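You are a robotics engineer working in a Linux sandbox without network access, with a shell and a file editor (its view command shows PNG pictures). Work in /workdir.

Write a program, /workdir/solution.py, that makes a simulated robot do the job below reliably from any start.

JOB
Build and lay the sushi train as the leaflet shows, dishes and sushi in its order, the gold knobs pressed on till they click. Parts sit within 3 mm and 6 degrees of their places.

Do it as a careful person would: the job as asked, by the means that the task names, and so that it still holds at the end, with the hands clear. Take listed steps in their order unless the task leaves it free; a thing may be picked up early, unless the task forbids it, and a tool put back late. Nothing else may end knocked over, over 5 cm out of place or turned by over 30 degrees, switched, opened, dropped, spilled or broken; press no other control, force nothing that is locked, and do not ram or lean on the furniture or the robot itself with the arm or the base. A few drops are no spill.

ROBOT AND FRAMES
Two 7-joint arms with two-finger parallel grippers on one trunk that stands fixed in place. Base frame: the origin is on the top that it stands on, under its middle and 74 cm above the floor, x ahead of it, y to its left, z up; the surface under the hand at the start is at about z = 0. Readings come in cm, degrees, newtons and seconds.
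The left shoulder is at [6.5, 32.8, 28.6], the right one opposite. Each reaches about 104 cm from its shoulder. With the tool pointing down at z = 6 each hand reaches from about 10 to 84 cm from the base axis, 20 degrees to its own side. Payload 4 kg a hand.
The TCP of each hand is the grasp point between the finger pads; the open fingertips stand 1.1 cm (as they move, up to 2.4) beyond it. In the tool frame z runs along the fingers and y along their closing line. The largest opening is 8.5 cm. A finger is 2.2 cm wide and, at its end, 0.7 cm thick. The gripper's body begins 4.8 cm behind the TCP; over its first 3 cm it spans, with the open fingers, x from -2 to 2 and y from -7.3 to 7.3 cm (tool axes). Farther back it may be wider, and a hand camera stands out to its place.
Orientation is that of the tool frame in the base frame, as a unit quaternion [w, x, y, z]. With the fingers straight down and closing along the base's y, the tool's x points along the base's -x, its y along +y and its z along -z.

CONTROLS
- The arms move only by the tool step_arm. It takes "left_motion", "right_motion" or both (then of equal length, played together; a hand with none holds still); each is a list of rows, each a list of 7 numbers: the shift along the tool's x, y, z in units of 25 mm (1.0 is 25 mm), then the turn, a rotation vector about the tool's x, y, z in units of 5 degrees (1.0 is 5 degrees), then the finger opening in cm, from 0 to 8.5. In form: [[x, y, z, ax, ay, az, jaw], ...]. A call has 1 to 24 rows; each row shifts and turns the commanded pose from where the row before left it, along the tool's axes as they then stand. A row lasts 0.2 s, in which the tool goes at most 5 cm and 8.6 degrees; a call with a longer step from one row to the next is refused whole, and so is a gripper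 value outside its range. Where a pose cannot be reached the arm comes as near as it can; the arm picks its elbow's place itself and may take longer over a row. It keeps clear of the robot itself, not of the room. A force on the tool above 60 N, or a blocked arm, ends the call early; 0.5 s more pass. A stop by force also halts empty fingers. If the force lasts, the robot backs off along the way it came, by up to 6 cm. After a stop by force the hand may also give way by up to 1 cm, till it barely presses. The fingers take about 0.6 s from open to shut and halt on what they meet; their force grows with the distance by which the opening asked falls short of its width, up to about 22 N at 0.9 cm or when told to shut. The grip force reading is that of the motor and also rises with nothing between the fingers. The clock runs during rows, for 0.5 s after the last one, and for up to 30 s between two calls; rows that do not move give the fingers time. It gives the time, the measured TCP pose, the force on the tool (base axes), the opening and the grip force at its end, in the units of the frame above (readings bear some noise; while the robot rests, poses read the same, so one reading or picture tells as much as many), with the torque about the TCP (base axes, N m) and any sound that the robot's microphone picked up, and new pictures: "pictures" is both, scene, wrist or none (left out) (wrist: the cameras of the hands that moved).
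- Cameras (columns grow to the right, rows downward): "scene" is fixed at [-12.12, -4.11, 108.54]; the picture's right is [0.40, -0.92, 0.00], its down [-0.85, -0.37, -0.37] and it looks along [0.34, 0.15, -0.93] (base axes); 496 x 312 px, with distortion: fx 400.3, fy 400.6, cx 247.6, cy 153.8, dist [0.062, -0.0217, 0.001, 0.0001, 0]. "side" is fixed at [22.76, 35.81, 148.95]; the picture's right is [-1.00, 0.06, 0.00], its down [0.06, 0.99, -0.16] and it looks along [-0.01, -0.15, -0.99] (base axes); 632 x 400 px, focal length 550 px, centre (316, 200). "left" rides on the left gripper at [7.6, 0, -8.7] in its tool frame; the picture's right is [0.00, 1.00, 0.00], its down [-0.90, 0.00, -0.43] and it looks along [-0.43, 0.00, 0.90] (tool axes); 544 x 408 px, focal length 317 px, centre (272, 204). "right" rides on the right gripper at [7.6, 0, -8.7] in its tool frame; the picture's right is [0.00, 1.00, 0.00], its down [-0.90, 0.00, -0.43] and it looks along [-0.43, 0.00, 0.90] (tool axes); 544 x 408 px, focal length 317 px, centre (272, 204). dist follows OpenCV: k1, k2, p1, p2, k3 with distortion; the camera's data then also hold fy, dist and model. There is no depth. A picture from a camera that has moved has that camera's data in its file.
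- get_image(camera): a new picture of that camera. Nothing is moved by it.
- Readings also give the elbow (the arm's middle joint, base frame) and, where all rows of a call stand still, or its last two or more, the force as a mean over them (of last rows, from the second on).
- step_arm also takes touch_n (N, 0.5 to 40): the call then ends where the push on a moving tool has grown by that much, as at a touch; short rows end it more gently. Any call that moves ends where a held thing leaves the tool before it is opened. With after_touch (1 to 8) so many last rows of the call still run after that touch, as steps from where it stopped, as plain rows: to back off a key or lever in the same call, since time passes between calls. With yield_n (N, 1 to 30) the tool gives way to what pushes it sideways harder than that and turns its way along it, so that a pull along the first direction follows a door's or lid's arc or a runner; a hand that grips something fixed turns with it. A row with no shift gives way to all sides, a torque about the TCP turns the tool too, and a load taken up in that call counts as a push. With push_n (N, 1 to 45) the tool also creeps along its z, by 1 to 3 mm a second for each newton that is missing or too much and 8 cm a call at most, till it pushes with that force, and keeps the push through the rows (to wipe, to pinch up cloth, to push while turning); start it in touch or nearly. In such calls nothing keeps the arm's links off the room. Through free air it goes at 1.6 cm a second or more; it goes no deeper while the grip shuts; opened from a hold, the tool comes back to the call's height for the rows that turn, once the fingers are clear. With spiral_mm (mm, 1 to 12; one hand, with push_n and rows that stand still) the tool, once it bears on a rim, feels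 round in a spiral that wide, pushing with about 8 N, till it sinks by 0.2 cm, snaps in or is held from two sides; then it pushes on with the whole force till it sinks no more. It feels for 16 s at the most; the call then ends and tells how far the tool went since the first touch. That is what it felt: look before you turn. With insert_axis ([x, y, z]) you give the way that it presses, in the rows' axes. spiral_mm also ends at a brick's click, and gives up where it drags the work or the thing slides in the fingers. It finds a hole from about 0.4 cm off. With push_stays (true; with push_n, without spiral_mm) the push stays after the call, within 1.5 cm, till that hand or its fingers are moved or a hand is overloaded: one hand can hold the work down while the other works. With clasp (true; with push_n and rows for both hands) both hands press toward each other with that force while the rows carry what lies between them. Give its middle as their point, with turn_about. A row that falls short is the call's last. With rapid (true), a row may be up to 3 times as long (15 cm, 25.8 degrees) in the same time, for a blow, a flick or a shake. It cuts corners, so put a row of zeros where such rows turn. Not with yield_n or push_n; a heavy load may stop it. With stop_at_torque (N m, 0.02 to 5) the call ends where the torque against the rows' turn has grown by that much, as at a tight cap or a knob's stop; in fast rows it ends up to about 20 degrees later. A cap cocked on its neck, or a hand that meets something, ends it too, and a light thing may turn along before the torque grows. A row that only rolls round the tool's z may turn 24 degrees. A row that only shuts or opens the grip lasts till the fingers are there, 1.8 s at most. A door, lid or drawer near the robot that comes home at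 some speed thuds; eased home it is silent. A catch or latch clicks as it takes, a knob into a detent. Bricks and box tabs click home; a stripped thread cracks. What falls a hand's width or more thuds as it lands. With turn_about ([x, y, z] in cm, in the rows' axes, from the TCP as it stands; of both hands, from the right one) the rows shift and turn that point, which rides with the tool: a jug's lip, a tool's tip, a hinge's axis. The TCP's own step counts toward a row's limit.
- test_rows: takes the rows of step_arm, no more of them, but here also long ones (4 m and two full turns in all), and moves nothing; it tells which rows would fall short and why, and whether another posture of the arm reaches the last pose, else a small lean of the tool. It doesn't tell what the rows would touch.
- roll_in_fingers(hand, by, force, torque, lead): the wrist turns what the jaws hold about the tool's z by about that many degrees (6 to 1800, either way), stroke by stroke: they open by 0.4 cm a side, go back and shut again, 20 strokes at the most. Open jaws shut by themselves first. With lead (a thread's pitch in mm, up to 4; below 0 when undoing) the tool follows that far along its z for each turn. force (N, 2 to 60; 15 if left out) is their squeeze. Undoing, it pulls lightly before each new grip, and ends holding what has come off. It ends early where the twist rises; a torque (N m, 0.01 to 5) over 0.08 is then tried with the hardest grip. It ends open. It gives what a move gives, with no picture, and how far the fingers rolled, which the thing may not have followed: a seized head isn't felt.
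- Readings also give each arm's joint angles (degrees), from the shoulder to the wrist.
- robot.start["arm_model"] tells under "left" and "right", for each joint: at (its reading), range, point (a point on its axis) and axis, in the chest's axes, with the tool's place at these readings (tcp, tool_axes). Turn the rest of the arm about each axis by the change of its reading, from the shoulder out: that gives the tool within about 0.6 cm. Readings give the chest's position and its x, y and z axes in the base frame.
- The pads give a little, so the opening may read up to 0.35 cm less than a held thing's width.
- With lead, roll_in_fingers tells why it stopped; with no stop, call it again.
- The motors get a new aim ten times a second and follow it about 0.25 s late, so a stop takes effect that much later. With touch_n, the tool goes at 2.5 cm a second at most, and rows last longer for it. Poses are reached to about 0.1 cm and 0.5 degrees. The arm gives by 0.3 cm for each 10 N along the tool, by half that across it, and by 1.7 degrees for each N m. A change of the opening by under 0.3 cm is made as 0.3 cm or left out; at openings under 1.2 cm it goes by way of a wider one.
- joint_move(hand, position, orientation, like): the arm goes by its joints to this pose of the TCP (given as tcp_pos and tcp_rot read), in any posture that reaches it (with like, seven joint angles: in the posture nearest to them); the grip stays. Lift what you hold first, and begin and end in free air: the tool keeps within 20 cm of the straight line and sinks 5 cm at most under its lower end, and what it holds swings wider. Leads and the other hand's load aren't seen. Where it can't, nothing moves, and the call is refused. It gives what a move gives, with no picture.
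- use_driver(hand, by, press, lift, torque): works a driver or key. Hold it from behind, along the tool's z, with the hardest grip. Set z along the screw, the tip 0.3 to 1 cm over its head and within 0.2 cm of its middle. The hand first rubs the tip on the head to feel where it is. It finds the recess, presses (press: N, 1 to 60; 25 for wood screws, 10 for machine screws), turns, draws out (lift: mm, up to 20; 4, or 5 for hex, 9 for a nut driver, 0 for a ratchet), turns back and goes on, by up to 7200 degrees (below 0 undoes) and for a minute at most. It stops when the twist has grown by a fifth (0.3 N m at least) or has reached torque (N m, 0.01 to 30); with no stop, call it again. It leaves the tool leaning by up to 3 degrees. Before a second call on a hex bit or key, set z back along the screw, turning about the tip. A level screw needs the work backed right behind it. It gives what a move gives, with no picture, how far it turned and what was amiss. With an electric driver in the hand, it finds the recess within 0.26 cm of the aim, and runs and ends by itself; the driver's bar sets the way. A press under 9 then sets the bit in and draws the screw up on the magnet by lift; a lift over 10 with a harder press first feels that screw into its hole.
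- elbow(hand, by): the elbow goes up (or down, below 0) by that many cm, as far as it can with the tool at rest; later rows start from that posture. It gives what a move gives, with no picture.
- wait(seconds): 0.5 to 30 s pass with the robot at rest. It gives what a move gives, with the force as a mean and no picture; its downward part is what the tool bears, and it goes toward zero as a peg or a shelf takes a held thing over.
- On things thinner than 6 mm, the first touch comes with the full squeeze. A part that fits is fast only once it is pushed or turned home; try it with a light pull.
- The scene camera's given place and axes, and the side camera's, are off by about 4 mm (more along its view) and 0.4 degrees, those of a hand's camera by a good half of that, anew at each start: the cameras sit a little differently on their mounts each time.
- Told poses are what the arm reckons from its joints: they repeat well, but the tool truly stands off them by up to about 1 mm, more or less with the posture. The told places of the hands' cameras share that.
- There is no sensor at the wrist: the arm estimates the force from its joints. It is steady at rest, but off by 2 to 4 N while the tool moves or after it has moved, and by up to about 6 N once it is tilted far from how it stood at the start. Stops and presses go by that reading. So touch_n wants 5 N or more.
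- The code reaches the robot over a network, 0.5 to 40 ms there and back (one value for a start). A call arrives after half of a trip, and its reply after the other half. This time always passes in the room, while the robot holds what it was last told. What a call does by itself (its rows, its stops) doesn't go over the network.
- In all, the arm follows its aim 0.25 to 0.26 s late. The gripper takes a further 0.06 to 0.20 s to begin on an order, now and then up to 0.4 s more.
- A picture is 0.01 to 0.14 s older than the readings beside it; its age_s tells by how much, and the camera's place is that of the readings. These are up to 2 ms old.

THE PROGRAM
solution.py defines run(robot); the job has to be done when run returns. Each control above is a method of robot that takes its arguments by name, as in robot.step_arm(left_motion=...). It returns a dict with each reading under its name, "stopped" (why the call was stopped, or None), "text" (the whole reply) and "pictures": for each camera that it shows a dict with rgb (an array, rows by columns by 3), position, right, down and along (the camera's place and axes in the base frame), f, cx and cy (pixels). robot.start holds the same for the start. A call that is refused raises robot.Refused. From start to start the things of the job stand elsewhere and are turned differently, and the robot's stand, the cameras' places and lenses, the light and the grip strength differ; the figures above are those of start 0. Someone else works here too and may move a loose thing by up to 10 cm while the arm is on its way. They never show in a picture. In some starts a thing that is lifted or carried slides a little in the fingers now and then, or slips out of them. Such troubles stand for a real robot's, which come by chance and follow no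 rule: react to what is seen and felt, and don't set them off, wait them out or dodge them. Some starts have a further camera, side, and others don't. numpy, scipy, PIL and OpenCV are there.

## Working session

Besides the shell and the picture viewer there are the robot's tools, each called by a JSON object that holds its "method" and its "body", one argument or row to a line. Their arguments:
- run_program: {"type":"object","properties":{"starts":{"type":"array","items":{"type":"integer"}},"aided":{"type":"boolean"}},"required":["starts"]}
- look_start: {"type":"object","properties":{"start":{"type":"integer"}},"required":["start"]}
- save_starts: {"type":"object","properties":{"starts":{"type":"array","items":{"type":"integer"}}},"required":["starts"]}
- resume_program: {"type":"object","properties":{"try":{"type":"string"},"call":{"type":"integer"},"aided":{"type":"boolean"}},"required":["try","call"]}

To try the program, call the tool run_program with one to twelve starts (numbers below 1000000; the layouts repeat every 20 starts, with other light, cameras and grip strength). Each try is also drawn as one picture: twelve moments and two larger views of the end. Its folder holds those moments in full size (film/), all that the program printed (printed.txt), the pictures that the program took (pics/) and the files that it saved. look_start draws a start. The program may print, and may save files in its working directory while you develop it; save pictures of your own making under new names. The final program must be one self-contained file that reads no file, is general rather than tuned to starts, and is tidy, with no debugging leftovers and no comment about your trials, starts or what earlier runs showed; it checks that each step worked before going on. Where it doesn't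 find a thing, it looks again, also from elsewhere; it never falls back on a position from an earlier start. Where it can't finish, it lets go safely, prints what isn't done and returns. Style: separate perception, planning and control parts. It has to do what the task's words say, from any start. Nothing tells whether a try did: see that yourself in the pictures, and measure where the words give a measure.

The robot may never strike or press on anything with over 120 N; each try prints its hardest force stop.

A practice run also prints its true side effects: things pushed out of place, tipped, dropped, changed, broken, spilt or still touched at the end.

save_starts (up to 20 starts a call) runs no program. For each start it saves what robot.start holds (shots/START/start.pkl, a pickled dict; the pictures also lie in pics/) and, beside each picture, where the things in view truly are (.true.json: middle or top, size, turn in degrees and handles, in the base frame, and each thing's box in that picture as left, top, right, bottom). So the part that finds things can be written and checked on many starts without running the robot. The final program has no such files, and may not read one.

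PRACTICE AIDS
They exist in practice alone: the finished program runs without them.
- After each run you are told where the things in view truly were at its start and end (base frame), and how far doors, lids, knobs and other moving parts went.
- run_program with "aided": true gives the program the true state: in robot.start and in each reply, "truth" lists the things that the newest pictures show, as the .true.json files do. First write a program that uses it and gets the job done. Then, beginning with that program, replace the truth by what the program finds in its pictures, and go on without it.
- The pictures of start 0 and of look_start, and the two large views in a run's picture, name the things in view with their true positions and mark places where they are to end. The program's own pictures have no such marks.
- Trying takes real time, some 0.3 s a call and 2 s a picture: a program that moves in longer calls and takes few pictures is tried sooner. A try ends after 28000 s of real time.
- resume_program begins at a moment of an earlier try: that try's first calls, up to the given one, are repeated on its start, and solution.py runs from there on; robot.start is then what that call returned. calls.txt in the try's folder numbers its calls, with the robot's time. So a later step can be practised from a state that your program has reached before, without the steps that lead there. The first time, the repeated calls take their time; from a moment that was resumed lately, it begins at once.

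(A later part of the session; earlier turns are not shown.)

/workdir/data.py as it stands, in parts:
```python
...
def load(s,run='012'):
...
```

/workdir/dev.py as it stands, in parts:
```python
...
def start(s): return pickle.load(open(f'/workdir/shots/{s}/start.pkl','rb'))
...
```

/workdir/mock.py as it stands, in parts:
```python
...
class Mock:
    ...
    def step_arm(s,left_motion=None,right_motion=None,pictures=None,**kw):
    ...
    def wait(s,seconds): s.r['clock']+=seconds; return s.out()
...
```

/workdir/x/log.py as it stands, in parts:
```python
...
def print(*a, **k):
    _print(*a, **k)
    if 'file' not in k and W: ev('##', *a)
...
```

```bash
cd /workdir && grep -h -A1 "pick .* sushi" runs/014*/events.txt | grep -v '^--' | paste - - | awk '{print $3, $(NF-1), $NF}' | sort | awk '{a[$1]=a[$1]" "$2"/"$3} END{for(k in a) print k, a[k]}'; grep -h -A1 "pick .* dish" runs/014*/events.txt | grep -v '^--' | paste - - | awk '{printf "%s/%s ", $(NF-1), $NF}' | cut -c1-500; echo; cat x/e8.py; cat runs/016*/printed.txt | cut -c1-400
```

```text
roll  1.47/5.2 1.5/3.9 1.51/4.1 1.52/3.3 1.55/3.3 1.56/2.4 1.56/2.9 one/None one/None roll/sushi roll/sushi roll/sushi roll/sushi roll/sushi roll/sushi roll/sushi roll/sushi roll/sushi roll/sushi roll/sushi roll/sushi roll/sushi roll/sushi roll/sushi roll/sushi roll/sushi roll/sushi roll/sushi roll/sushi roll/sushi was/seen
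cucumber  1.19/14.7 1.23/11.6 1.23/15.6 1.24/11.3 1.24/6.2 1.24/7.0 2.25/11.6 2.28/6.5 was/seen
carrot  2.24/9.5 2.25/11.8 2.26/12.2 2.27/9.4 2.28/5.9 2.28/8.6 2.29/4.3 2.29/7.6
egg  1.2/16.4 1.23/11.1 1.23/11.4 1.23/16.0 1.24/12.3 1.24/6.0 1.24/7.6 1.26/11.9 2.25/11.9 2.27/10.2
beetroot  1.23/15.8 2.24/8.4 2.25/12.2 2.27/7.7 2.28/5.9 2.29/5.1 2.29/6.0
3.61/19.4 3.56/18.3 3.56/18.8 3.61/18.7 3.56/18.4 3.61/19.0 3.61/18.6 3.6/21.2 3.6/24.0 3.55/20.8 3.55/18.2 3.6/18.3 3.6/24.0 3.52/18.5 3.57/23.8 3.6/24.1 3.6/24.0 3.6/24.1 3.64/24.2 3.6/23.5 black/dish 3.53/24.5 3.6/21.7 3.53/21.0 3.56/21.1 3.56/20.6 3.6/21.5 3.56/21.1 3.51/25.0 3.59/32.0 3.59/31.4 3.59/32.0 3.59/31.6 3.55/32.1 3.51/27.6 3.6/19.9 3.6/20.5 3.52/20.1 3.52/20.1 3.56/19.8 3.56/20.6 3.51/25.5 3.57/33.7 3.6/34.0 3.57/26.7 3.6/34.3 3.6/34.3 3.61/25.6 3.61/26.2 3.61/25.9 3.53/26.0 3.56

import time
def run(robot):
    h = 'right'; Z = lambda j, x=0: [[x, 0, 0, 0, 0, 0, j]]
    r = robot.step_arm(right_motion=Z(3.3)); print(sorted(r)); print(r['text'])
    for name, k in (('test_rows', dict(right_motion=Z(3.3))), ('get_image', dict(camera='right')), ('wait', dict(seconds=.5))):
        r = getattr(robot, name)(**k); print(name, [x for x in r if 'left' not in x], r.get('clock'), r['text'][:200])
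    for seq in ((1.95, 1.62, 1.33, 3.3, 1.43, 1.95, 1.62, 1.3, 1.62, 1.5, 1.4, 1.3, 1.62, 1.45, 1.62),):
        for j in seq:
            r = robot.step_arm(right_motion=Z(j, .02)); o = [(r['clock'], r['right_grip_width'], r['right_gripper_force'])]
            for _ in range(2):
                r = robot.wait(seconds=.5); o.append((r['right_grip_width'], r['right_gripper_force']))
            print(j, *o)
['chest axes', 'chest position', 'clock', 'left_contact_force', 'left_elbow', 'left_grip_width', 'left_gripper_force', 'left_joint angles', 'left_mean force', 'left_tcp_pos', 'left_tcp_rot', 'left_torque', 'pictures', "right joints allow a turn about the tool's z of", 'right_contact_force', 'right_elbow', 'right_grip_width', 'right_gripper_force', 'right_joint angles', 'right_mean force', 'right_t
clock: 1.1
left_tcp_pos: [34.48, 30.37, 37.97]
left_tcp_rot: [0.0, 0.0, 1.0, 0.0]
left_contact_force: [0.0, 0.0, 0.0]
left_mean force: [0.0, 0.0, 0.0]
left_torque: [0.0, 0.0, 0.0]
left_grip_width: 8.51
left_gripper_force: 0.0
left_joint angles: [106.6, -30.6, 62.0, 98.2, 27.0, 96.5, 135.1]
left_elbow: [12.8, 52.79, 65.08]
right_tcp_pos: [37.51, -3.03, 30.1]
right_tcp_rot: [0.001, 0.0, 1.0, -0.001]
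right_contact_force: [0.3, 0.4, 0.4]
right_mean force: [0.31, 0.32, 0.35]
right_torque: [-0.08, -0.03, -0.02]
right_grip_width: 3.28
right_gripper_force: 0.1
right_joint angles: [50.0, 17.9, 9.1, 86.2, -2.8, 76.2, 139.4]
right_elbow: [14.8, -23.4, 68.59]
right joints allow a turn about the tool's z of: [360.0, -40.0]
chest position: [0.02, -0.01, 28.58]
chest axes: [[1.0, 0.0, 0.0], [0.0, 1.0, 0.0], [0.0, 0.0, 1.0]]
test_rows ['stopped', 'text', 'every row is in reach', 'truth', 'pictures'] None every row is in reach
get_image ['stopped', 'text', 'taken', 'truth', 'pictures'] None taken
wait ['stopped', 'text', 'clock', 'right_tcp_pos', 'right_tcp_rot', 'right_contact_force', 'right_mean force', 'right_torque', 'right_grip_width', 'right_gripper_force', 'right_joint angles', 'right_elbow', 'chest position', 'chest axes', 'truth', 'pictures'] 2.3 clock: 2.3
left_tcp_pos: [34.48, 30.37, 37.97]
left_tcp_rot: [0.0, 0.0, 1.0, 0.0]
left_contact_force: [0.0, 0.0, 0.0]
left_mean force: [0.02, -0.01, 0.0]
left_torque: [0.0, 0.0, 0.0]
left_grip_width: 
1.95 (3.2, 1.96, 0.1) (1.96, 0.0) (1.96, 0.0)
1.62 (6.5, 1.67, 0.0) (1.67, 0.1) (1.67, 0.1)
1.33 (9.8, 1.36, 0.1) (1.36, 0.0) (1.36, 0.1)
3.3 (12.8, 3.28, 0.0) (3.28, 0.1) (3.28, 0.2)
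1.43 (15.8, 1.47, 0.0) (1.47, 0.1) (1.47, 0.1)
1.95 (18.8, 1.96, 0.1) (1.96, 0.1) (1.96, 0.0)
1.62 (22.1, 1.67, 0.0) (1.67, 0.1) (1.67, 0.1)
1.3 (25.4, 1.28, 0.0) (1.28, 0.1) (1.28, 0.1)
1.62 (28.7, 1.67, 0.1) (1.67, 0.1) (1.67, 0.1)
1.5 (31.5, 1.67, 0.0) (1.67, 0.0) (1.67, 0.0)
1.4 (34.8, 1.36, 0.0) (1.36, 0.1) (1.36, 0.1)
1.3 (37.6, 1.36, 0.1) (1.36, 0.1) (1.36, 0.0)
1.62 (40.9, 1.67, 0.1) (1.67, 0.0) (1.67, 0.1)
1.45 (44.2, 1.36, 0.0) (1.36, 0.1) (1.36, 0.1)
1.62 (47.5, 1.67, 0.1) (1.67, 0.1) (1.67, 0.0)
```

```bash
cd /workdir && for s in 27 20 38 7; do echo $s; awk '{t=$2; if(NR>20) printf "%s:%.1f ", $1, t-p; p=t}' runs/015_start$s/calls.txt; echo; done; cat x/e6.py | head -60; ls runs/011*; cat runs/011*/printed.txt | cut -c1-200 | head -60
```

```text
27
21:8.4 22:5.5 23:1.7 24:0.7 25:1.2 26:2.3 27:1.1 28:1.5 29:0.9 30:1.1 31:1.1 32:0.9 33:0.9 34:1.1 35:1.1 36:0.9 37:0.9 38:1.1 39:1.1 40:0.9 41:0.9 42:1.3 43:1.1 44:0.9 45:1.3 46:1.1 47:0.9 48:1.1 49:1.1 50:0.9 51:1.4 52:1.3 53:0.9 54:1.1 55:1.1 56:0.9 57:0.9 58:0.9 59:1.3 60:1.5 
20
21:9.3 22:6.0 23:2.2 24:0.7 25:1.3 26:2.3 27:1.3 28:1.0 29:0.6 30:1.3 31:1.5 32:1.5 33:0.9 34:1.2 35:1.1 36:0.9 37:1.0 38:1.1 39:1.1 40:1.0 41:0.9 42:1.3 43:1.4 44:0.9 45:1.3 46:1.2 47:0.9 48:1.3 49:1.2 50:0.9 51:1.2 52:1.1 53:0.9 54:1.5 55:1.2 56:0.9 57:1.0 58:0.7 59:1.1 60:1.5 
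38
21:8.7 22:5.6 23:2.3 24:0.7 25:1.2 26:2.3 27:1.1 28:1.4 29:0.9 30:1.1 31:1.1 32:0.9 33:0.9 34:1.1 35:1.1 36:0.9 37:1.0 38:1.1 39:1.1 40:1.1 41:0.9 42:1.1 43:1.9 44:0.9 45:1.1 46:1.1 47:0.9 48:1.3 49:1.3 50:0.9 51:1.3 52:1.2 53:0.8 54:1.2 55:1.1 56:0.9 57:0.9 58:0.9 59:1.1 60:1.5 
7
21:8.1 22:5.5 23:1.9 24:0.6 25:1.2 26:2.3 27:1.1 28:0.9 29:0.9 30:1.1 31:1.1 32:0.9 33:1.0 34:1.0 35:1.2 36:0.8 37:1.0 38:1.1 39:1.1 40:0.9 41:0.9 42:1.1 43:1.1 44:0.9 45:1.1 46:1.3 47:0.9 48:1.1 49:1.1 50:0.9 51:1.1 52:1.1 53:0.9 54:1.1 55:1.1 56:0.9 57:0.9 58:0.9 59:1.3 60:1.5 
SURVEY = (('left', -12, 33), ('left', 10, 33), ('left', -13, 4), ('left', 13, 9), ('right', 13, -9), ('right', 10, -33), ('right', -12, -30))


def run(robot):
    truth = robot.start['truth']
    n = [k for k in range(20) if any(np.allclose(json.load(open(f'/workdir/shots/{k}/pics/000_scene.true.json'))['things'][0]['centre'], t['centre'], atol=.11) and 'flask' in t['name'] for t in truth)][0]
    truth = json.load(open(f'/workdir/shots/{n}/pics/000_scene.true.json'))['things']
    P = sorted(t['centre'] for t in truth if t['name'] == 'sign post')
    d = Dev(robot, (P[0][0] - 3, P[0][1] - 28.3), truth); a = d.arms; sc = d.scene
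    for p, t in zip(sc.parts, truth):
        if t['tilt'] > 45 and p.kind is SIGN: p.pose = p.pose @ turn('x', 90)
    for g in HANDS:
        d.mount[g] = calibrate_camera([d.look(g, 'start', False)])
    for g in HANDS:
        T = a.tool(g)
        if T[2, 3] > 24: a.glide(g, moved_to(T, [*T[:2, 3], 24]), 4)
    d.park('right')
    rng = np.random.default_rng(n)
    for h in HANDS:
        for g, x, y in SURVEY:
            if g == h:
                try:
                    d.go(d.plan.viewpoint(apply(sc.board, [x, y, 1.7]), 29, (h,), 8, (160, 180, 200))); d.look(h, 'survey')
                except Setback as e: print(x, y, e)
        a.set_jaw(h, 4)
        mine = [(p, t) for p, t in zip(sc.parts, truth) if (p.pose[1, 3] > sc.board[1, 3]) == (h == 'left')]
        hard = [m for m in mine if m[1]['tilt'] > 3 or m[0].kind is SIGN]
        easy = [m for m in mine if not any(m[0] is k[0] for k in hard)]
        for p, t in sorted(hard + [easy[k] for k in rng.permutation(len(easy))[:(2 if h == 'left' else 4)]], key=lambda m: m[0].pose[1, 3] * SIDE[h]):
            try:
                c = origin(p.pose); d.go(d.plan.viewpoint(c, 17 + 4 * (p.kind in (SIGN, POST)), (h,), 25, without=p)); v = d.look(h, p.name)
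                if t['tilt'] > 3:
                    d.go(d.plan.viewpoint(c, 17 + 4 * (p.kind is SIGN), (h,), 35, apart=[c - origin(v.camera)], without=p)); d.look(h, p.name)
            except Setback as e: print(p.name, e)
        if h == 'left': d.park(h)
runs/011_start0:
calls.txt
film
film.png
log.pkl
pics
printed.txt
solution.py

runs/011_start15:
calls.txt
film
film.png
log.pkl
pics
printed.txt
solution.py

runs/011_start6:
calls.txt
film
film.png
log.pkl
pics
printed.txt
solution.py

runs/011_start7:
calls.txt
film
film.png
log.pkl
pics
printed.txt
solution.py
roll sq 0.12 w 1.69 gf 0.1 | w 1.69 gf 0.0 [(array([ 0.06,  0.04, -3.93]), 0)]
egg sq 0.1 w 1.25 gf 1.0 | w 1.25 gf 0.9 [(array([ 0.1 ,  0.1 , -0.01]), 0)]
beet sq 0.1 w 2.29 gf 0.8 | w 2.29 gf 1.3 [(array([ 0.04, -0.01,  0.04]), 0)]
roll sq 0.22 w 1.63 gf 1.2 | w 1.63 gf 1.6 [(array([-0.07, -0.  , -0.01]), 1)]
egg sq 0.2 w 1.25 gf 3.9 | w 1.25 gf 3.6 [(array([ 0.01,  0.08, -0.02]), 1)]
beet sq 0.2 w 2.27 gf 4.2 | w 2.27 gf 4.0 [(array([ 0.07, -0.04, -0.02]), 0)]
roll sq 0.32 w 1.52 gf 3.0 | w 1.52 gf 3.3 [(array([-0.01, -0.03, -0.06]), 0)]
egg sq 0.4 w 1.21 gf 17.1 | w 1.21 gf 16.7 [(array([ 0.04, -0.12, -0.05]), 1)]
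beet sq 0.4 w 2.22 gf 17.5 | w 2.22 gf 17.8 [(array([ 0.02,  0.03, -0.04]), 0)]
roll sq 0.5 w 1.52 gf 4.6 | w 1.52 gf 4.6 [(array([ 0.01, -0.  , -0.12]), 1)]
egg sq 1.3 w 1.2 gf 25.6 | w 1.2 gf 25.9 [(array([-0.04, -0.01, -0.01]), 0)]
beet sq 0.8 w 2.25 gf 19.4 | w 2.25 gf 19.8 [(array([-0.02,  0.01,  0.03]), 1)]
```

```bash
cd /workdir && cat > solution.py <<'E'
def run(robot):
    s = robot.start
    h = min(('left', 'right'), key=lambda h: s.get(h + '_grip_width', 9))
    def show(tag, r):
        t = [x for x in r.get('truth') or [] if 'seaweed' in x['name']]
        print(tag, r['clock'], r[h + '_grip_width'], r[h + '_gripper_force'], r[h + '_contact_force'], r['stopped'], t and (t[0]['centre'], t[0]['size'], t[0].get('tilt')))
    def J(j, n=1, **k):
        show(f'J{j}x{n}', robot.step_arm(**{h + '_motion': [[0] * 6 + [j]] * n}, **k))
    def Wt(n=1):
        for _ in range(n): show('  w', robot.wait(seconds=.5))
    show('start', s)
    J(1.95, pictures='wrist')
    J(1.62); Wt(4)
    J(2.4, pictures='wrist'); J(1.95); J(1.5); Wt(3); J(2.4, pictures='wrist')
E
```

```text
(no output)
```

{"method": "resume_program", "body": {
  "try": "015_start27",
  "call": 27,
  "aided": true
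}}

```text
start 27: the program ran to its end; ended at 80 s after 13 calls; force stops 0; side effects: train seaweed broken; picture: runs/017_start27/film.png
truly, at the start (base frame, cm): mini soy flask middle [17.7, -4.4, 1.8], turned -116.0 degrees; sign post middle [36.8, 30.5, 7.1], turned -90.0 degrees; red post sleeve middle [32.1, 25.5, 3.2], turned -74.0 degrees; sign post middle [36.8, 24.3, 7.1], turned -90.0 degrees; red post sleeve middle [30.5, 36.7, 1.5], turned -41.0 degrees; slip-on sushi sign middle [47.2, 27.6, 4.0], turned 49.0 degrees; red footed dish middle [49.5, -33.4, 1.7], turned -67.0 degrees; egg nigiri middle [29.5, -40.9, 2.5], turned 114.0 degrees; blue footed dish middle [22.7, 8.4, 2.4], turned -179.0 degrees; carrot nigiri middle [45.5, -1.3, 2.5], turned 168.0 degrees; white footed dish middle [44.9, -11.3, 2.4], turned -170.0 degrees; seaweed roll middle [42.7, -40.5, 2.5], turned -96.0 degrees; green footed dish middle [18.1, -42.9, 1.7], turned 32.0 degrees; beetroot nigiri middle [36.0, -25.8, 2.5], turned 31.0 degrees; black footed dish middle [21.5, -21.2, 2.4], turned -118.0 degrees; cucumber nigiri middle [41.6, -31.5, 2.5], turned -30.0 degrees
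truly, at the end (base frame, cm): mini soy flask middle [17.7, -4.4, 1.8], turned -116.0 degrees; sign post middle [36.8, 30.5, 7.1], turned -90.0 degrees; red post sleeve middle [32.1, 25.5, 3.2], turned -74.0 degrees; sign post middle [36.8, 24.3, 7.1], turned -90.0 degrees; red post sleeve middle [30.5, 36.7, 1.5], turned -41.0 degrees; slip-on sushi sign middle [47.2, 27.6, 4.0], turned 49.0 degrees; red footed dish middle [49.5, -33.4, 1.7], turned -67.0 degrees; egg nigiri middle [29.5, -40.9, 2.5], turned 114.0 degrees; blue footed dish middle [22.7, 8.4, 2.4], turned -179.0 degrees; carrot nigiri middle [45.5, -1.3, 2.5], turned 168.0 degrees; white footed dish middle [44.9, -11.3, 2.4], turned -170.0 degrees; seaweed roll middle [42.8, -40.5, 2.5], turned -90.0 degrees; green footed dish middle [18.1, -42.9, 1.7], turned 31.0 degrees; beetroot nigiri middle [36.0, -25.8, 2.5], turned 31.0 degrees; black footed dish middle [21.5, -21.2, 2.4], turned -118.0 degrees; cucumber nigiri middle [41.6, -31.5, 2.5], turned -30.0 degrees
start 67.0 1.96 0.0 [0.6, -0.5, -0.2] None ([42.7, -40.5, 2.5], [1.8, 1.8, 1.5], 0)
J1.95x1 67.7 1.96 0.1 [0.5, -0.4, -0.2] None ([42.7, -40.5, 2.5], [1.8, 1.8, 1.5], 0)
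J1.62x1 68.9 1.55 2.6 [0.4, -0.3, 0.3] None ([42.7, -40.5, 2.5], [1.8, 1.8, 1.5], 0)
  w 69.9 1.55 3.3 [0.5, -0.4, 0.3] None ([42.7, -40.5, 2.5], [1.8, 1.8, 1.5], 0)
  w 70.9 1.55 2.9 [0.7, -0.4, 0.4] None ([42.7, -40.5, 2.5], [1.8, 1.8, 1.5], 0)
  w 71.9 1.55 3.3 [0.6, -0.3, 0.3] None ([42.7, -40.5, 2.5], [1.8, 1.8, 1.5], 0)
  w 72.9 1.55 3.0 [0.7, -0.4, 0.2] None ([42.7, -40.5, 2.5], [1.8, 1.8, 1.5], 0)
J2.4x1 73.8 2.41 0.0 [0.3, -0.7, -0.4] None ([42.7, -40.5, 2.5], [1.8, 1.8, 1.5], 0)
J1.95x1 74.7 1.92 0.0 [0.2, -1.2, -1.0] None ([42.7, -40.5, 2.5], [1.8, 1.8, 1.5], 0)
J1.5x1 76.4 1.7 0.0 [1.4, -1.2, -1.2] stopped in row 1 (right hand): the held thing left the tool; the commanded pose is now the measured one ([42.8, -40.5, 2.5], [1.8, 1.8, 1.5], 0)
  w 77.4 1.41 0.0 [1.3, -1.2, -1.2] None ([42.8, -40.5, 2.5], [1.8, 1.8, 1.5], 0)
  w 78.4 1.41 0.1 [1.3, -1.2, -1.1] None ([42.8, -40.5, 2.5], [1.8, 1.8, 1.5], 0)
  w 79.4 1.41 0.1 [1.3, -1.2, -1.1] None ([42.8, -40.5, 2.5], [1.8, 1.8, 1.5], 0)
J2.4x1 80.3 2.41 0.0 [1.4, -1.4, -1.2] None ([42.8, -40.5, 2.5], [1.8, 1.8, 1.5], 0)
```

```bash
cd /workdir && cat > solution.py <<'E'
import time, pickle
def run(robot):
    s = robot.start
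    h = min(('left', 'right'), key=lambda h: s.get(h + '_grip_width', 9))
    def show(tag, r):
        print(tag, r['clock'], r[h + '_grip_width'], r[h + '_gripper_force'], (r['stopped'] or '')[-60:-40])
    def J(j, n=1, rz=0, **k):
        show(f'J{j}x{n} r{rz}', robot.step_arm(**{h + '_motion': [[0] * 5 + [rz, j]] * n}, **k))
    def Wt(n=1):
        for _ in range(n): show('  w', robot.wait(seconds=.5))
    F = []
    def film(n, dt=.06):
        F.append([])
        for _ in range(n):
            F[-1].append(robot.get_image(camera=h)['pictures'][h]['rgb'][:, :, 1].copy()); time.sleep(dt)
    J(5); J(1.5, 1, .4); film(20); Wt(2); J(1.5); J(1.5, 2)
    J(5); J(1.5, 1, -.4); Wt(2)
    pickle.dump(F, open('film.pkl', 'wb'))
E
```

```text
(no output)
```

{"method": "resume_program", "body": {
  "try": "015_start27",
  "call": 27,
  "aided": true
}}

```text
start 27: the program ran to its end; ended at 79 s after 30 calls; force stops 0; side effects: train seaweed is still touched; picture: runs/018_start27/film.png
truly, at the start (base frame, cm): mini soy flask middle [17.7, -4.4, 1.8], turned -116.0 degrees; sign post middle [36.8, 30.5, 7.1], turned -90.0 degrees; red post sleeve middle [32.1, 25.5, 3.2], turned -74.0 degrees; sign post middle [36.8, 24.3, 7.1], turned -90.0 degrees; red post sleeve middle [30.5, 36.7, 1.5], turned -41.0 degrees; slip-on sushi sign middle [47.2, 27.6, 4.0], turned 49.0 degrees; red footed dish middle [49.5, -33.4, 1.7], turned -67.0 degrees; egg nigiri middle [29.5, -40.9, 2.5], turned 114.0 degrees; blue footed dish middle [22.7, 8.4, 2.4], turned -179.0 degrees; carrot nigiri middle [45.5, -1.3, 2.5], turned 168.0 degrees; white footed dish middle [44.9, -11.3, 2.4], turned -170.0 degrees; seaweed roll middle [42.7, -40.5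, 2.5], turned -96.0 degrees; green footed dish middle [18.1, -42.9, 1.7], turned 32.0 degrees; beetroot nigiri middle [36.0, -25.8, 2.5], turned 31.0 degrees; black footed dish middle [21.5, -21.2, 2.4], turned -118.0 degrees; cucumber nigiri middle [41.6, -31.5, 2.5], turned -30.0 degrees
truly, at the end (base frame, cm): mini soy flask middle [17.7, -4.4, 1.8], turned -116.0 degrees; sign post middle [36.8, 30.5, 7.1], turned -90.0 degrees; red post sleeve middle [32.1, 25.5, 3.2], turned -74.0 degrees; sign post middle [36.8, 24.3, 7.1], turned -90.0 degrees; red post sleeve middle [30.5, 36.7, 1.5], turned -41.0 degrees; slip-on sushi sign middle [47.2, 27.6, 4.0], turned 49.0 degrees; red footed dish middle [49.5, -33.4, 1.7], turned -67.0 degrees; egg nigiri middle [29.5, -40.9, 2.5], turned 114.0 degrees; blue footed dish middle [22.7, 8.4, 2.4], turned -179.0 degrees; carrot nigiri middle [45.5, -1.3, 2.5], turned 168.0 degrees; white footed dish middle [44.9, -11.3, 2.4], turned -170.0 degrees; seaweed roll middle [42.8, -40.6, 2.5], turned -96.0 degrees; black footed dish middle [21.5, -21.2, 2.4], turned -118.0 degrees; cucumber nigiri middle [41.6, -31.5, 2.5], turned -30.0 degrees; gold post knob middle [44.9, 4.2, 2.8], turned 125.0 degrees; gold post knob middle [47.7, 16.6, 2.8], turned 13.0 degrees
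J5x1 r0 68.1 5.03 0.1 
J1.5x1 r0.4 69.3 1.55 2.2 
  w 71.8 1.55 3.0 
  w 72.8 1.55 2.6 
J1.5x1 r0 73.5 1.55 3.0 
J1.5x2 r0 74.4 1.55 2.7 
J5x1 r0 75.5 5.03 0.0 
J1.5x1 r-0.4 76.7 1.52 3.6 
  w 77.7 1.55 3.8 
  w 78.7 1.52 3.3
```

```bash
cd /workdir && grep -h "left the tool" runs/01[34]*/events.txt | cut -c1-120 | head; cat > x/rollloop.py <<'E'
import time, random
def run(robot):
    s = robot.start
    h = min(('left', 'right'), key=lambda h: s.get(h + '_grip_width', 9)); T = [s['clock']]
    def J(j, n=1, rz=0, **k):
        r = robot.step_arm(**{h + '_motion': [[0] * 5 + [rz, j]] * n}, **k); dt = r['clock'] - T[0]; T[0] = r['clock']
        return dt, r[h + '_grip_width'], r[h + '_gripper_force'], bool(r['stopped'])
    out = []
    for k in range(N):
        for j in PRE: J(j)
        a = J(ASK); b = J(ASK)
        out.append(f"{a[0]:.1f}:{a[1]}/{a[2]}{'!' * a[3]},{b[1]}/{b[2]}{'!' * b[3]}")
        if a[3] or b[3] or (b[2] < .3 and k and 'lost' in out): break
        if b[2] < .3: out.append('lost')
    print(' '.join(out)); J(3.3)
E
(cat x/rollloop.py; echo "N, PRE, ASK = 25, (3.3,), 1.62") > solution.py
```

```text
 807.3    ! step_arm stopped in row 6 (right hand): the held thing left the tool; the commanded pose is now the measured
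 763.5    ! step_arm stopped in row 1 (right hand): the held thing left the tool; the commanded pose is now the measured
 904.0    ! step_arm stopped in row 2 (right hand): the held thing left the tool; the commanded pose is now the measured
```

{"method": "resume_program", "body": {
  "try": "015_start27",
  "call": 27,
  "aided": true
}}

```text
start 27: the program ran to its end; ended at 70 s after 4 calls; force stops 0; side effects: train seaweed broken; picture: runs/019_start27/film.png
truly, at the start (base frame, cm): mini soy flask middle [17.7, -4.4, 1.8], turned -116.0 degrees; sign post middle [36.8, 30.5, 7.1], turned -90.0 degrees; red post sleeve middle [32.1, 25.5, 3.2], turned -74.0 degrees; sign post middle [36.8, 24.3, 7.1], turned -90.0 degrees; red post sleeve middle [30.5, 36.7, 1.5], turned -41.0 degrees; slip-on sushi sign middle [47.2, 27.6, 4.0], turned 49.0 degrees; red footed dish middle [49.5, -33.4, 1.7], turned -67.0 degrees; egg nigiri middle [29.5, -40.9, 2.5], turned 114.0 degrees; blue footed dish middle [22.7, 8.4, 2.4], turned -179.0 degrees; carrot nigiri middle [45.5, -1.3, 2.5], turned 168.0 degrees; white footed dish middle [44.9, -11.3, 2.4], turned -170.0 degrees; seaweed roll middle [42.7, -40.5, 2.5], turned -96.0 degrees; green footed dish middle [18.1, -42.9, 1.7], turned 32.0 degrees; beetroot nigiri middle [36.0, -25.8, 2.5], turned 31.0 degrees; black footed dish middle [21.5, -21.2, 2.4], turned -118.0 degrees; cucumber nigiri middle [41.6, -31.5, 2.5], turned -30.0 degrees
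truly, at the end (base frame, cm): mini soy flask middle [17.7, -4.4, 1.8], turned -116.0 degrees; sign post middle [36.8, 30.5, 7.1], turned -90.0 degrees; red post sleeve middle [32.1, 25.5, 3.2], turned -74.0 degrees; sign post middle [36.8, 24.3, 7.1], turned -90.0 degrees; red post sleeve middle [30.5, 36.7, 1.5], turned -41.0 degrees; slip-on sushi sign middle [47.2, 27.6, 4.0], turned 49.0 degrees; red footed dish middle [49.5, -33.4, 1.7], turned -67.0 degrees; egg nigiri middle [29.5, -40.9, 2.5], turned 114.0 degrees; blue footed dish middle [22.7, 8.4, 2.4], turned -179.0 degrees; carrot nigiri middle [45.5, -1.3, 2.5], turned 168.0 degrees; white footed dish middle [44.9, -11.3, 2.4], turned -170.0 degrees; seaweed roll middle [42.8, -40.5, 2.5], turned -96.0 degrees; black footed dish middle [21.5, -21.2, 2.4], turned -118.0 degrees; cucumber nigiri middle [41.6, -31.5, 2.5], turned -30.0 degrees; gold post knob middle [44.9, 4.2, 2.8], turned 125.0 degrees; gold post knob middle [47.7, 16.6, 2.8], turned 13.0 degrees
0.9:1.29/19.1,1.66/0.0!
```

```bash
cd /workdir && cat > solution.py <<'E'
def run(robot):
    h = 'left'; T = [robot.start['clock']]
    def J(j, n=1, rz=0, **k):
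        r = robot.step_arm(**{h + '_motion': [[0] * 5 + [rz, j]] * n}, **k); dt = r['clock'] - T[0]; T[0] = r['clock']
        return f"{dt:.1f}:{r[h + '_grip_width']}/{r[h + '_gripper_force']}" + '!' * bool(r['stopped'])
    A, B = [], []
    for k in range(30):
        A.append(J(3.3)); B.append(J(1.62))
    print(' '.join(A)); print(' '.join(B))
E
```

```text
(no output)
```

{"method": "run_program", "body": {
  "starts": [27],
  "aided": true
}}

```text
start 27: the program ran to its end; ended at 59 s after 60 calls; force stops 0; side effects: none; picture: runs/020_start27/film.png
truly, at the start (base frame, cm): mini soy flask middle [17.7, -4.4, 1.8], turned -116.0 degrees; sign post middle [36.8, 30.5, 7.1], turned -90.0 degrees; red post sleeve middle [32.1, 25.5, 3.2], turned -74.0 degrees; sign post middle [36.8, 24.3, 7.1], turned -90.0 degrees; red post sleeve middle [30.5, 36.7, 1.5], turned -41.0 degrees; slip-on sushi sign middle [47.2, 27.6, 4.0], turned 49.0 degrees; red footed dish middle [49.5, -33.4, 1.7], turned -67.0 degrees; egg nigiri middle [29.5, -40.9, 2.5], turned 114.0 degrees; blue footed dish middle [22.7, 8.4, 2.4], turned -179.0 degrees; carrot nigiri middle [45.5, -1.3, 2.5], turned 168.0 degrees; white footed dish middle [44.9, -11.3, 2.4], turned -170.0 degrees; seaweed roll middle [42.7, -40.5, 2.5], turned -96.0 degrees; green footed dish middle [18.1, -42.9, 1.7], turned 32.0 degrees; beetroot nigiri middle [36.0, -25.8, 2.5], turned 31.0 degrees; black footed dish middle [21.5, -21.2, 2.4], turned -118.0 degrees; cucumber nigiri middle [41.6, -31.5, 2.5], turned -30.0 degrees
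truly, at the end (base frame, cm): mini soy flask middle [17.7, -4.4, 1.8], turned -116.0 degrees; sign post middle [36.8, 30.5, 7.1], turned -90.0 degrees; red post sleeve middle [32.1, 25.5, 3.2], turned -74.0 degrees; sign post middle [36.8, 24.3, 7.1], turned -90.0 degrees; red post sleeve middle [30.5, 36.7, 1.5], turned -41.0 degrees; slip-on sushi sign middle [47.2, 27.6, 4.0], turned 49.0 degrees; red footed dish middle [49.5, -33.4, 1.7], turned -67.0 degrees; egg nigiri middle [29.5, -40.9, 2.5], turned 114.0 degrees; blue footed dish middle [22.7, 8.4, 2.4], turned -179.0 degrees; carrot nigiri middle [45.5, -1.3, 2.5], turned 168.0 degrees; white footed dish middle [44.9, -11.3, 2.4], turned -170.0 degrees; seaweed roll middle [42.7, -40.5, 2.5], turned -96.0 degrees; green footed dish middle [18.1, -42.9, 1.7], turned 32.0 degrees; beetroot nigiri middle [36.0, -25.8, 2.5], turned 31.0 degrees; black footed dish middle [21.5, -21.2, 2.4], turned -118.0 degrees; cucumber nigiri middle [41.6, -31.5, 2.5], turned -30.0 degrees
1.1:3.29/0.1 1.1:3.29/0.0 1.1:3.29/0.1 0.9:3.29/0.1 0.9:3.29/0.0 1.0:3.29/0.1 1.2:3.29/0.1 0.9:3.29/0.1 0.9:3.29/0.1 0.9:3.29/0.0 0.9:3.29/0.0 1.1:3.29/0.0 0.9:3.29/0.0 1.1:3.29/0.0 1.1:3.29/0.1 0.9:3.29/0.1 0.9:3.29/0.1 1.1:3.29/0.2 0.9:3.29/0.0 1.1:3.29/0.1 1.0:3.29/0.0 0.9:3.29/0.0 0.9:3.29/0.0 1.1:3.29/0.1 0.9:3.29/0.1 0.9:3.29/0.1 0.9:3.29/0.1 0.9:3.29/0.2 1.1:3.29/0.1 1.1:3.29/0.1
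0.9:1.66/0.1 0.9:1.66/0.1 1.1:1.66/0.2 1.1:1.66/0.0 1.1:1.66/0.1 1.0:1.66/0.1 1.1:1.66/0.1 0.9:1.66/0.2 0.9:1.66/0.0 0.9:1.66/0.0 0.9:1.66/0.1 0.9:1.66/0.1 0.9:1.66/0.2 1.1:1.66/0.1 1.1:1.66/0.0 1.1:1.66/0.0 0.9:1.66/0.1 0.9:1.66/0.1 0.9:1.66/0.1 0.9:1.66/0.1 1.1:1.66/0.1 1.1:1.66/0.0 1.1:1.66/0.0 0.9:1.66/0.0 0.9:1.66/0.0 0.9:1.66/0.1 0.9:1.66/0.1 0.9:1.66/0.2 0.9:1.66/0.0 1.1:1.66/0.0
```

```bash
cd /workdir && (cat x/rollloop.py; echo "N, PRE, ASK = 25, (3.3,), 1.3") > solution.py
```

```text
(no output)
```

{"method": "resume_program", "body": {
  "try": "015_start27",
  "call": 27,
  "aided": true
}}

```text
start 27: the program ran to its end; ended at 74 s after 7 calls; force stops 0; side effects: train seaweed broken; picture: runs/021_start27/film.png
truly, at the start (base frame, cm): mini soy flask middle [17.7, -4.4, 1.8], turned -116.0 degrees; sign post middle [36.8, 30.5, 7.1], turned -90.0 degrees; red post sleeve middle [32.1, 25.5, 3.2], turned -74.0 degrees; sign post middle [36.8, 24.3, 7.1], turned -90.0 degrees; red post sleeve middle [30.5, 36.7, 1.5], turned -41.0 degrees; slip-on sushi sign middle [47.2, 27.6, 4.0], turned 49.0 degrees; red footed dish middle [49.5, -33.4, 1.7], turned -67.0 degrees; egg nigiri middle [29.5, -40.9, 2.5], turned 114.0 degrees; blue footed dish middle [22.7, 8.4, 2.4], turned -179.0 degrees; carrot nigiri middle [45.5, -1.3, 2.5], turned 168.0 degrees; white footed dish middle [44.9, -11.3, 2.4], turned -170.0 degrees; seaweed roll middle [42.7, -40.5, 2.5], turned -96.0 degrees; green footed dish middle [18.1, -42.9, 1.7], turned 32.0 degrees; beetroot nigiri middle [36.0, -25.8, 2.5], turned 31.0 degrees; black footed dish middle [21.5, -21.2, 2.4], turned -118.0 degrees; cucumber nigiri middle [41.6, -31.5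, 2.5], turned -30.0 degrees
truly, at the end (base frame, cm): mini soy flask middle [17.7, -4.4, 1.8], turned -116.0 degrees; sign post middle [36.8, 30.5, 7.1], turned -90.0 degrees; red post sleeve middle [32.1, 25.5, 3.2], turned -74.0 degrees; sign post middle [36.8, 24.3, 7.1], turned -90.0 degrees; red post sleeve middle [30.5, 36.7, 1.5], turned -41.0 degrees; slip-on sushi sign middle [47.2, 27.6, 4.0], turned 49.0 degrees; red footed dish middle [49.5, -33.4, 1.7], turned -67.0 degrees; egg nigiri middle [29.5, -40.9, 2.5], turned 114.0 degrees; blue footed dish middle [22.7, 8.4, 2.4], turned -179.0 degrees; carrot nigiri middle [45.5, -1.3, 2.5], turned 168.0 degrees; white footed dish middle [44.9, -11.3, 2.4], turned -170.0 degrees; seaweed roll middle [42.8, -40.5, 2.5], turned -96.0 degrees; black footed dish middle [21.5, -21.2, 2.4], turned -118.0 degrees; cucumber nigiri middle [41.6, -31.5, 2.5], turned -30.0 degrees; gold post knob middle [44.9, 4.2, 2.8], turned 125.0 degrees; gold post knob middle [47.7, 16.6, 2.8], turned 13.0 degrees
0.9:1.48/5.3,1.48/5.8 2.0:1.29/0.5!,1.29/0.9
```

```bash
cd /workdir && cat > solution.py <<'E'
def run(robot):
    T = [robot.start['clock']]
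    def C(tag, **k):
        r = robot.step_arm(**k); dt = r['clock'] - T[0]; T[0] = r['clock']
        print(tag, f"{dt:.1f}", r['left_grip_width'], r['left_gripper_force'], r['stopped'])
    Z = lambda j, x=0, rz=0: [[x, 0, 0, 0, 0, rz, j]]
    for tag, k in (('shift', dict(left_motion=Z(1.5, -1))), ('other', dict(left_motion=Z(1.5), right_motion=Z(8.5, -1))), ('roll', dict(left_motion=Z(1.5, 0, -1.7))),
                   ('bigroll', dict(left_motion=Z(1.5, 0, -4))), ('small', dict(left_motion=Z(1.5, .1))), ('touch', dict(left_motion=Z(1.5, .02), touch_n=20)), ('rapid', dict(left_motion=Z(1.5), rapid=True)), ('rapid2', dict(left_motion=Z(1.5, .2), rapid=True)),
                   ('yield', dict(left_motion=Z(1.5), yield_n=20)), ('two', dict(left_motion=Z(8.5, .3) + Z(1.5, .3)))):
        C(tag, **k); C('   ', left_motion=Z(1.5)); robot.step_arm(left_motion=Z(8.5)); T[0] = robot.step_arm(left_motion=Z(8.5))['clock']
E
```

```text
(no output)
```

{"method": "run_program", "body": {
  "starts": [27],
  "aided": true
}}

```text
start 27: the program ran to its end; ended at 40 s after 40 calls; force stops 0; side effects: none; picture: runs/022_start27/film.png
truly, at the start (base frame, cm): mini soy flask middle [17.7, -4.4, 1.8], turned -116.0 degrees; sign post middle [36.8, 30.5, 7.1], turned -90.0 degrees; red post sleeve middle [32.1, 25.5, 3.2], turned -74.0 degrees; sign post middle [36.8, 24.3, 7.1], turned -90.0 degrees; red post sleeve middle [30.5, 36.7, 1.5], turned -41.0 degrees; slip-on sushi sign middle [47.2, 27.6, 4.0], turned 49.0 degrees; red footed dish middle [49.5, -33.4, 1.7], turned -67.0 degrees; egg nigiri middle [29.5, -40.9, 2.5], turned 114.0 degrees; blue footed dish middle [22.7, 8.4, 2.4], turned -179.0 degrees; carrot nigiri middle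 [45.5, -1.3, 2.5], turned 168.0 degrees; white footed dish middle [44.9, -11.3, 2.4], turned -170.0 degrees; seaweed roll middle [42.7, -40.5, 2.5], turned -96.0 degrees; green footed dish middle [18.1, -42.9, 1.7], turned 32.0 degrees; beetroot nigiri middle [36.0, -25.8, 2.5], turned 31.0 degrees; black footed dish middle [21.5, -21.2, 2.4], turned -118.0 degrees; cucumber nigiri middle [41.6, -31.5, 2.5], turned -30.0 degrees
truly, at the end (base frame, cm): mini soy flask middle [17.7, -4.4, 1.8], turned -116.0 degrees; sign post middle [36.8, 30.5, 7.1], turned -90.0 degrees; red post sleeve middle [32.1, 25.5, 3.2], turned -74.0 degrees; sign post middle [36.8, 24.3, 7.1], turned -90.0 degrees; red post sleeve middle [30.5, 36.7, 1.5], turned -41.0 degrees; slip-on sushi sign middle [47.2, 27.6, 4.0], turned 49.0 degrees; red footed dish middle [49.5, -33.4, 1.7], turned -67.0 degrees; egg nigiri middle [29.5, -40.9, 2.5], turned 114.0 degrees; blue footed dish middle [22.7, 8.4, 2.4], turned -179.0 degrees; carrot nigiri middle [45.5, -1.3, 2.5], turned 168.0 degrees; white footed dish middle [44.9, -11.3, 2.4], turned -170.0 degrees; seaweed roll middle [42.7, -40.5, 2.5], turned -96.0 degrees; green footed dish middle [18.1, -42.9, 1.7], turned 32.0 degrees; beetroot nigiri middle [36.0, -25.8, 2.5], turned 31.0 degrees; black footed dish middle [21.5, -21.2, 2.4], turned -118.0 degrees; cucumber nigiri middle [41.6, -31.5, 2.5], turned -30.0 degrees
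shift 1.2 1.44 0.1 None
    0.7 1.44 0.1 None
other 1.2 1.52 0.1 None
    0.7 1.52 0.2 None
roll 1.3 1.48 0.0 None
    0.7 1.48 0.1 None
bigroll 0.8 1.48 0.1 None
    0.7 1.48 0.1 None
small 1.2 1.52 0.1 None
    0.7 1.52 0.1 None
touch 1.3 1.44 0.0 None
    0.7 1.44 0.0 None
rapid 1.3 1.44 0.1 None
    0.7 1.44 0.0 None
rapid2 1.3 1.48 0.1 None
    0.7 1.48 0.0 None
yield 1.4 1.48 0.1 None
    0.7 1.48 0.0 None
two 1.4 1.44 0.1 None
    0.7 1.44 0.1 None
```

```bash
cd /workdir && cat > solution.py <<'E'
import time, pickle
def run(robot):
    s = robot.start
    h = min(('left', 'right'), key=lambda h: s.get(h + '_grip_width', 9)); T = [s['clock']]
    def R(r):
        dt = r['clock'] - T[0]; T[0] = r['clock']
        return f"{dt:.1f}:{r[h + '_grip_width']}/{r[h + '_gripper_force']}" + '!' * bool(r['stopped']), r[h + '_gripper_force']
    def J(j, rz=0):
        return R(robot.step_arm(**{h + '_motion': [[0] * 5 + [rz, j]]}))
    F = []
    for k in range(14):
        J(8.5); a = J(1.5, 4 * (-1) ** (k + 1)); F.append([])
        for _ in range(10):
            F[-1].append(robot.get_image(camera=h)['pictures'][h]['rgb'][:, :, 1].copy()); time.sleep(.1)
        b = R(robot.wait(seconds=.5)); c = J(1.5); d = J(1.5)
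        print(a[0], b[0], c[0], d[0])
        if d[1] < 1: break
    J(3.3); pickle.dump(F, open('film.pkl', 'wb'))
E
```

```text
(no output)
```

{"method": "resume_program", "body": {
  "try": "015_start27",
  "call": 27,
  "aided": true
}}

```text
start 27: the program ran to its end; ended at 105 s after 91 calls; force stops 0; side effects: train seaweed broken; picture: runs/023_start27/film.png
truly, at the start (base frame, cm): mini soy flask middle [17.7, -4.4, 1.8], turned -116.0 degrees; sign post middle [36.8, 30.5, 7.1], turned -90.0 degrees; red post sleeve middle [32.1, 25.5, 3.2], turned -74.0 degrees; sign post middle [36.8, 24.3, 7.1], turned -90.0 degrees; red post sleeve middle [30.5, 36.7, 1.5], turned -41.0 degrees; slip-on sushi sign middle [47.2, 27.6, 4.0], turned 49.0 degrees; red footed dish middle [49.5, -33.4, 1.7], turned -67.0 degrees; egg nigiri middle [29.5, -40.9, 2.5], turned 114.0 degrees; blue footed dish middle [22.7, 8.4, 2.4], turned -179.0 degrees; carrot nigiri middle [45.5, -1.3, 2.5], turned 168.0 degrees; white footed dish middle [44.9, -11.3, 2.4], turned -170.0 degrees; seaweed roll middle [42.7, -40.5, 2.5], turned -96.0 degrees; green footed dish middle [18.1, -42.9, 1.7], turned 32.0 degrees; beetroot nigiri middle [36.0, -25.8, 2.5], turned 31.0 degrees; black footed dish middle [21.5, -21.2, 2.4], turned -118.0 degrees; cucumber nigiri middle [41.6, -31.5, 2.5], turned -30.0 degrees
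truly, at the end (base frame, cm): mini soy flask middle [17.7, -4.4, 1.8], turned -116.0 degrees; sign post middle [36.8, 30.5, 7.1], turned -90.0 degrees; red post sleeve middle [32.1, 25.5, 3.2], turned -74.0 degrees; sign post middle [36.8, 24.3, 7.1], turned -90.0 degrees; red post sleeve middle [30.5, 36.7, 1.5], turned -41.0 degrees; slip-on sushi sign middle [47.2, 27.6, 4.0], turned 49.0 degrees; red footed dish middle [49.5, -33.4, 1.7], turned -66.0 degrees; egg nigiri middle [29.5, -40.9, 2.5], turned 114.0 degrees; blue footed dish middle [22.7, 8.4, 2.4], turned -179.0 degrees; carrot nigiri middle [45.5, -1.3, 2.5], turned 168.0 degrees; white footed dish middle [44.9, -11.3, 2.4], turned -170.0 degrees; seaweed roll middle [42.9, -40.5, 2.5], turned -96.0 degrees; black footed dish middle [21.5, -21.2, 2.4], turned -118.0 degrees; cucumber nigiri middle [41.6, -31.5, 2.5], turned -30.0 degrees; gold post knob middle [44.9, 4.2, 2.8], turned 125.0 degrees; gold post knob middle [47.7, 16.6, 2.8], turned 13.0 degrees
1.2:1.52/3.3 2.2:1.52/3.6 0.7:1.52/3.3 0.7:1.52/3.7
1.2:1.52/4.7 2.1:1.52/4.0 0.7:1.52/3.6 0.8:1.52/3.1
1.3:1.52/3.7 2.1:1.52/3.3 0.7:1.52/3.3 0.7:1.52/4.0
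1.4:1.55/4.8 2.1:1.52/3.0 0.7:1.52/3.7 0.7:1.52/3.0
1.3:1.55/2.8 2.1:1.55/2.5 0.7:1.55/2.7 0.7:1.55/2.5
1.3:1.48/4.8 2.1:1.48/0.0 0.5:1.48/0.1! 0.7:1.48/0.0
```

```bash
cd /workdir && python3 - <<'E'
import pickle,numpy as np,cv2
F=pickle.load(open('runs/023_start27/film.pkl','rb'))
print(len(F))
I=[cv2.resize(f[250:400,212:332],None,fx=1.6,fy=1.6) for f in F[-1]]
cv2.imwrite('v/m.png',np.vstack([np.hstack(I[:5]),np.hstack(I[5:])]))
for T in F:
    print([round(float(np.abs(cv2.GaussianBlur(t,(0,0),1).astype(float)-cv2.GaussianBlur(T[0],(0,0),1))[250:400,212:332].mean()),1) for t in T])
E
```

```text
6
[0.0, 1.4, 5.4, 5.0, 3.2, 6.2, 3.8, 1.9, 6.9, 6.2]
[0.0, 3.0, 4.1, 2.4, 4.7, 2.7, 2.5, 4.9, 2.4, 3.5]
[0.0, 2.4, 1.6, 7.9, 3.4, 1.7, 2.8, 4.1, 4.2, 5.9]
[0.0, 3.5, 4.3, 4.6, 8.2, 12.6, 6.5, 10.4, 5.8, 7.8]
[0.0, 7.8, 1.3, 3.0, 1.6, 1.3, 1.2, 1.5, 4.7, 1.4]
[0.0, 6.9, 15.9, 15.3, 9.4, 11.7, 14.4, 9.4, 4.8, 2.3]
```

View /workdir/v/m.png

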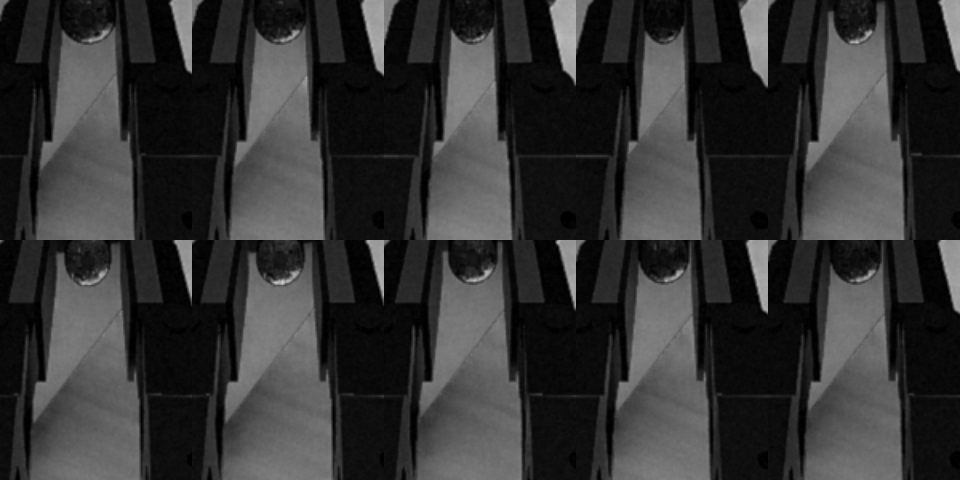

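```bash
cd /workdir && cat > solution.py <<'E'
import time, pickle
def run(robot):
    h = 'right'
    J = lambda j: robot.step_arm(**{h + '_motion': [[0] * 6 + [j]]})
    J(3.3); r = J(1.62)
    print([l for l in r['text'].split('\n') if not l.startswith(('left', 'chest'))])
    print([m for m in dir(robot) if not m.startswith('_')])
    r = robot.wait(seconds=.5); print(r[h + '_grip_width'], r[h + '_gripper_force'])
    # the dented roll, as a test piece
    T = [r['clock']]
    def K(j):
        r = J(j); dt = r['clock'] - T[0]; T[0] = r['clock']
        return f"{dt:.1f}:{r[h + '_grip_width']}/{r[h + '_gripper_force']}" + '!' * bool(r['stopped'])
    for ask in (1.5, 1.45, 1.4, 1.35):
        K(3.3); print(ask, K(ask), K(ask))
E
```

```text
(no output)
```

{"method": "resume_program", "body": {
  "try": "015_start27",
  "call": 27,
  "aided": true
}}

```text
start 27: the program ran to its end; ended at 81 s after 15 calls; force stops 0; side effects: train seaweed broken; train seaweed is still touched; picture: runs/024_start27/film.png
truly, at the start (base frame, cm): mini soy flask middle [17.7, -4.4, 1.8], turned -116.0 degrees; sign post middle [36.8, 30.5, 7.1], turned -90.0 degrees; red post sleeve middle [32.1, 25.5, 3.2], turned -74.0 degrees; sign post middle [36.8, 24.3, 7.1], turned -90.0 degrees; red post sleeve middle [30.5, 36.7, 1.5], turned -41.0 degrees; slip-on sushi sign middle [47.2, 27.6, 4.0], turned 49.0 degrees; red footed dish middle [49.5, -33.4, 1.7], turned -67.0 degrees; egg nigiri middle [29.5, -40.9, 2.5], turned 114.0 degrees; blue footed dish middle [22.7, 8.4, 2.4], turned -179.0 degrees; carrot nigiri middle [45.5, -1.3, 2.5], turned 168.0 degrees; white footed dish middle [44.9, -11.3, 2.4], turned -170.0 degrees; seaweed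 roll middle [42.7, -40.5, 2.5], turned -96.0 degrees; green footed dish middle [18.1, -42.9, 1.7], turned 32.0 degrees; beetroot nigiri middle [36.0, -25.8, 2.5], turned 31.0 degrees; black footed dish middle [21.5, -21.2, 2.4], turned -118.0 degrees; cucumber nigiri middle [41.6, -31.5, 2.5], turned -30.0 degrees
truly, at the end (base frame, cm): mini soy flask middle [17.7, -4.4, 1.8], turned -116.0 degrees; sign post middle [36.8, 30.5, 7.1], turned -90.0 degrees; red post sleeve middle [32.1, 25.5, 3.2], turned -74.0 degrees; sign post middle [36.8, 24.3, 7.1], turned -90.0 degrees; red post sleeve middle [30.5, 36.7, 1.5], turned -41.0 degrees; slip-on sushi sign middle [47.2, 27.6, 4.0], turned 49.0 degrees; red footed dish middle [49.5, -33.4, 1.7], turned -67.0 degrees; egg nigiri middle [29.5, -40.9, 2.5], turned 114.0 degrees; blue footed dish middle [22.7, 8.4, 2.4], turned -179.0 degrees; carrot nigiri middle [45.5, -1.3, 2.5], turned 168.0 degrees; white footed dish middle [44.9, -11.3, 2.4], turned -170.0 degrees; seaweed roll middle [42.7, -40.5, 2.5], turned -96.0 degrees; black footed dish middle [21.5, -21.2, 2.4], turned -118.0 degrees; cucumber nigiri middle [41.6, -31.5, 2.5], turned -30.0 degrees; gold post knob middle [44.9, 4.2, 2.8], turned 125.0 degrees; gold post knob middle [47.7, 16.6, 2.8], turned 13.0 degrees
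['clock: 68.8', 'right_tcp_pos: [42.85, -40.53, 5.0]', 'right_tcp_rot: [-0.002, 0.965, 0.262, 0.0]', 'right_contact_force: [0.6, -0.3, 0.7]', 'right_mean force: [0.59, -0.41, 0.15]', 'right_torque: [-0.01, 0.06, -0.03]', 'right_grip_width: 1.29', 'right_gripper_force: 19.1', 'right_joint angles: [-12.7, 33.2, -1.2, 119.1, 1.1, 27.8, 41.2]', 'right_elbow: [28.41, -38.6, 63.79]', "right joints allow a turn about the tool's z of: [280.0, -200.0]"]
['Refused', 'start']
1.66 0.0
1.5 0.9:1.52/1.1 0.7:1.52/0.6
1.45 1.1:1.52/0.6 0.7:1.52/1.0
1.4 1.1:1.44/0.9 0.7:1.44/0.9
1.35 1.1:1.41/1.9 0.7:1.41/1.4
```

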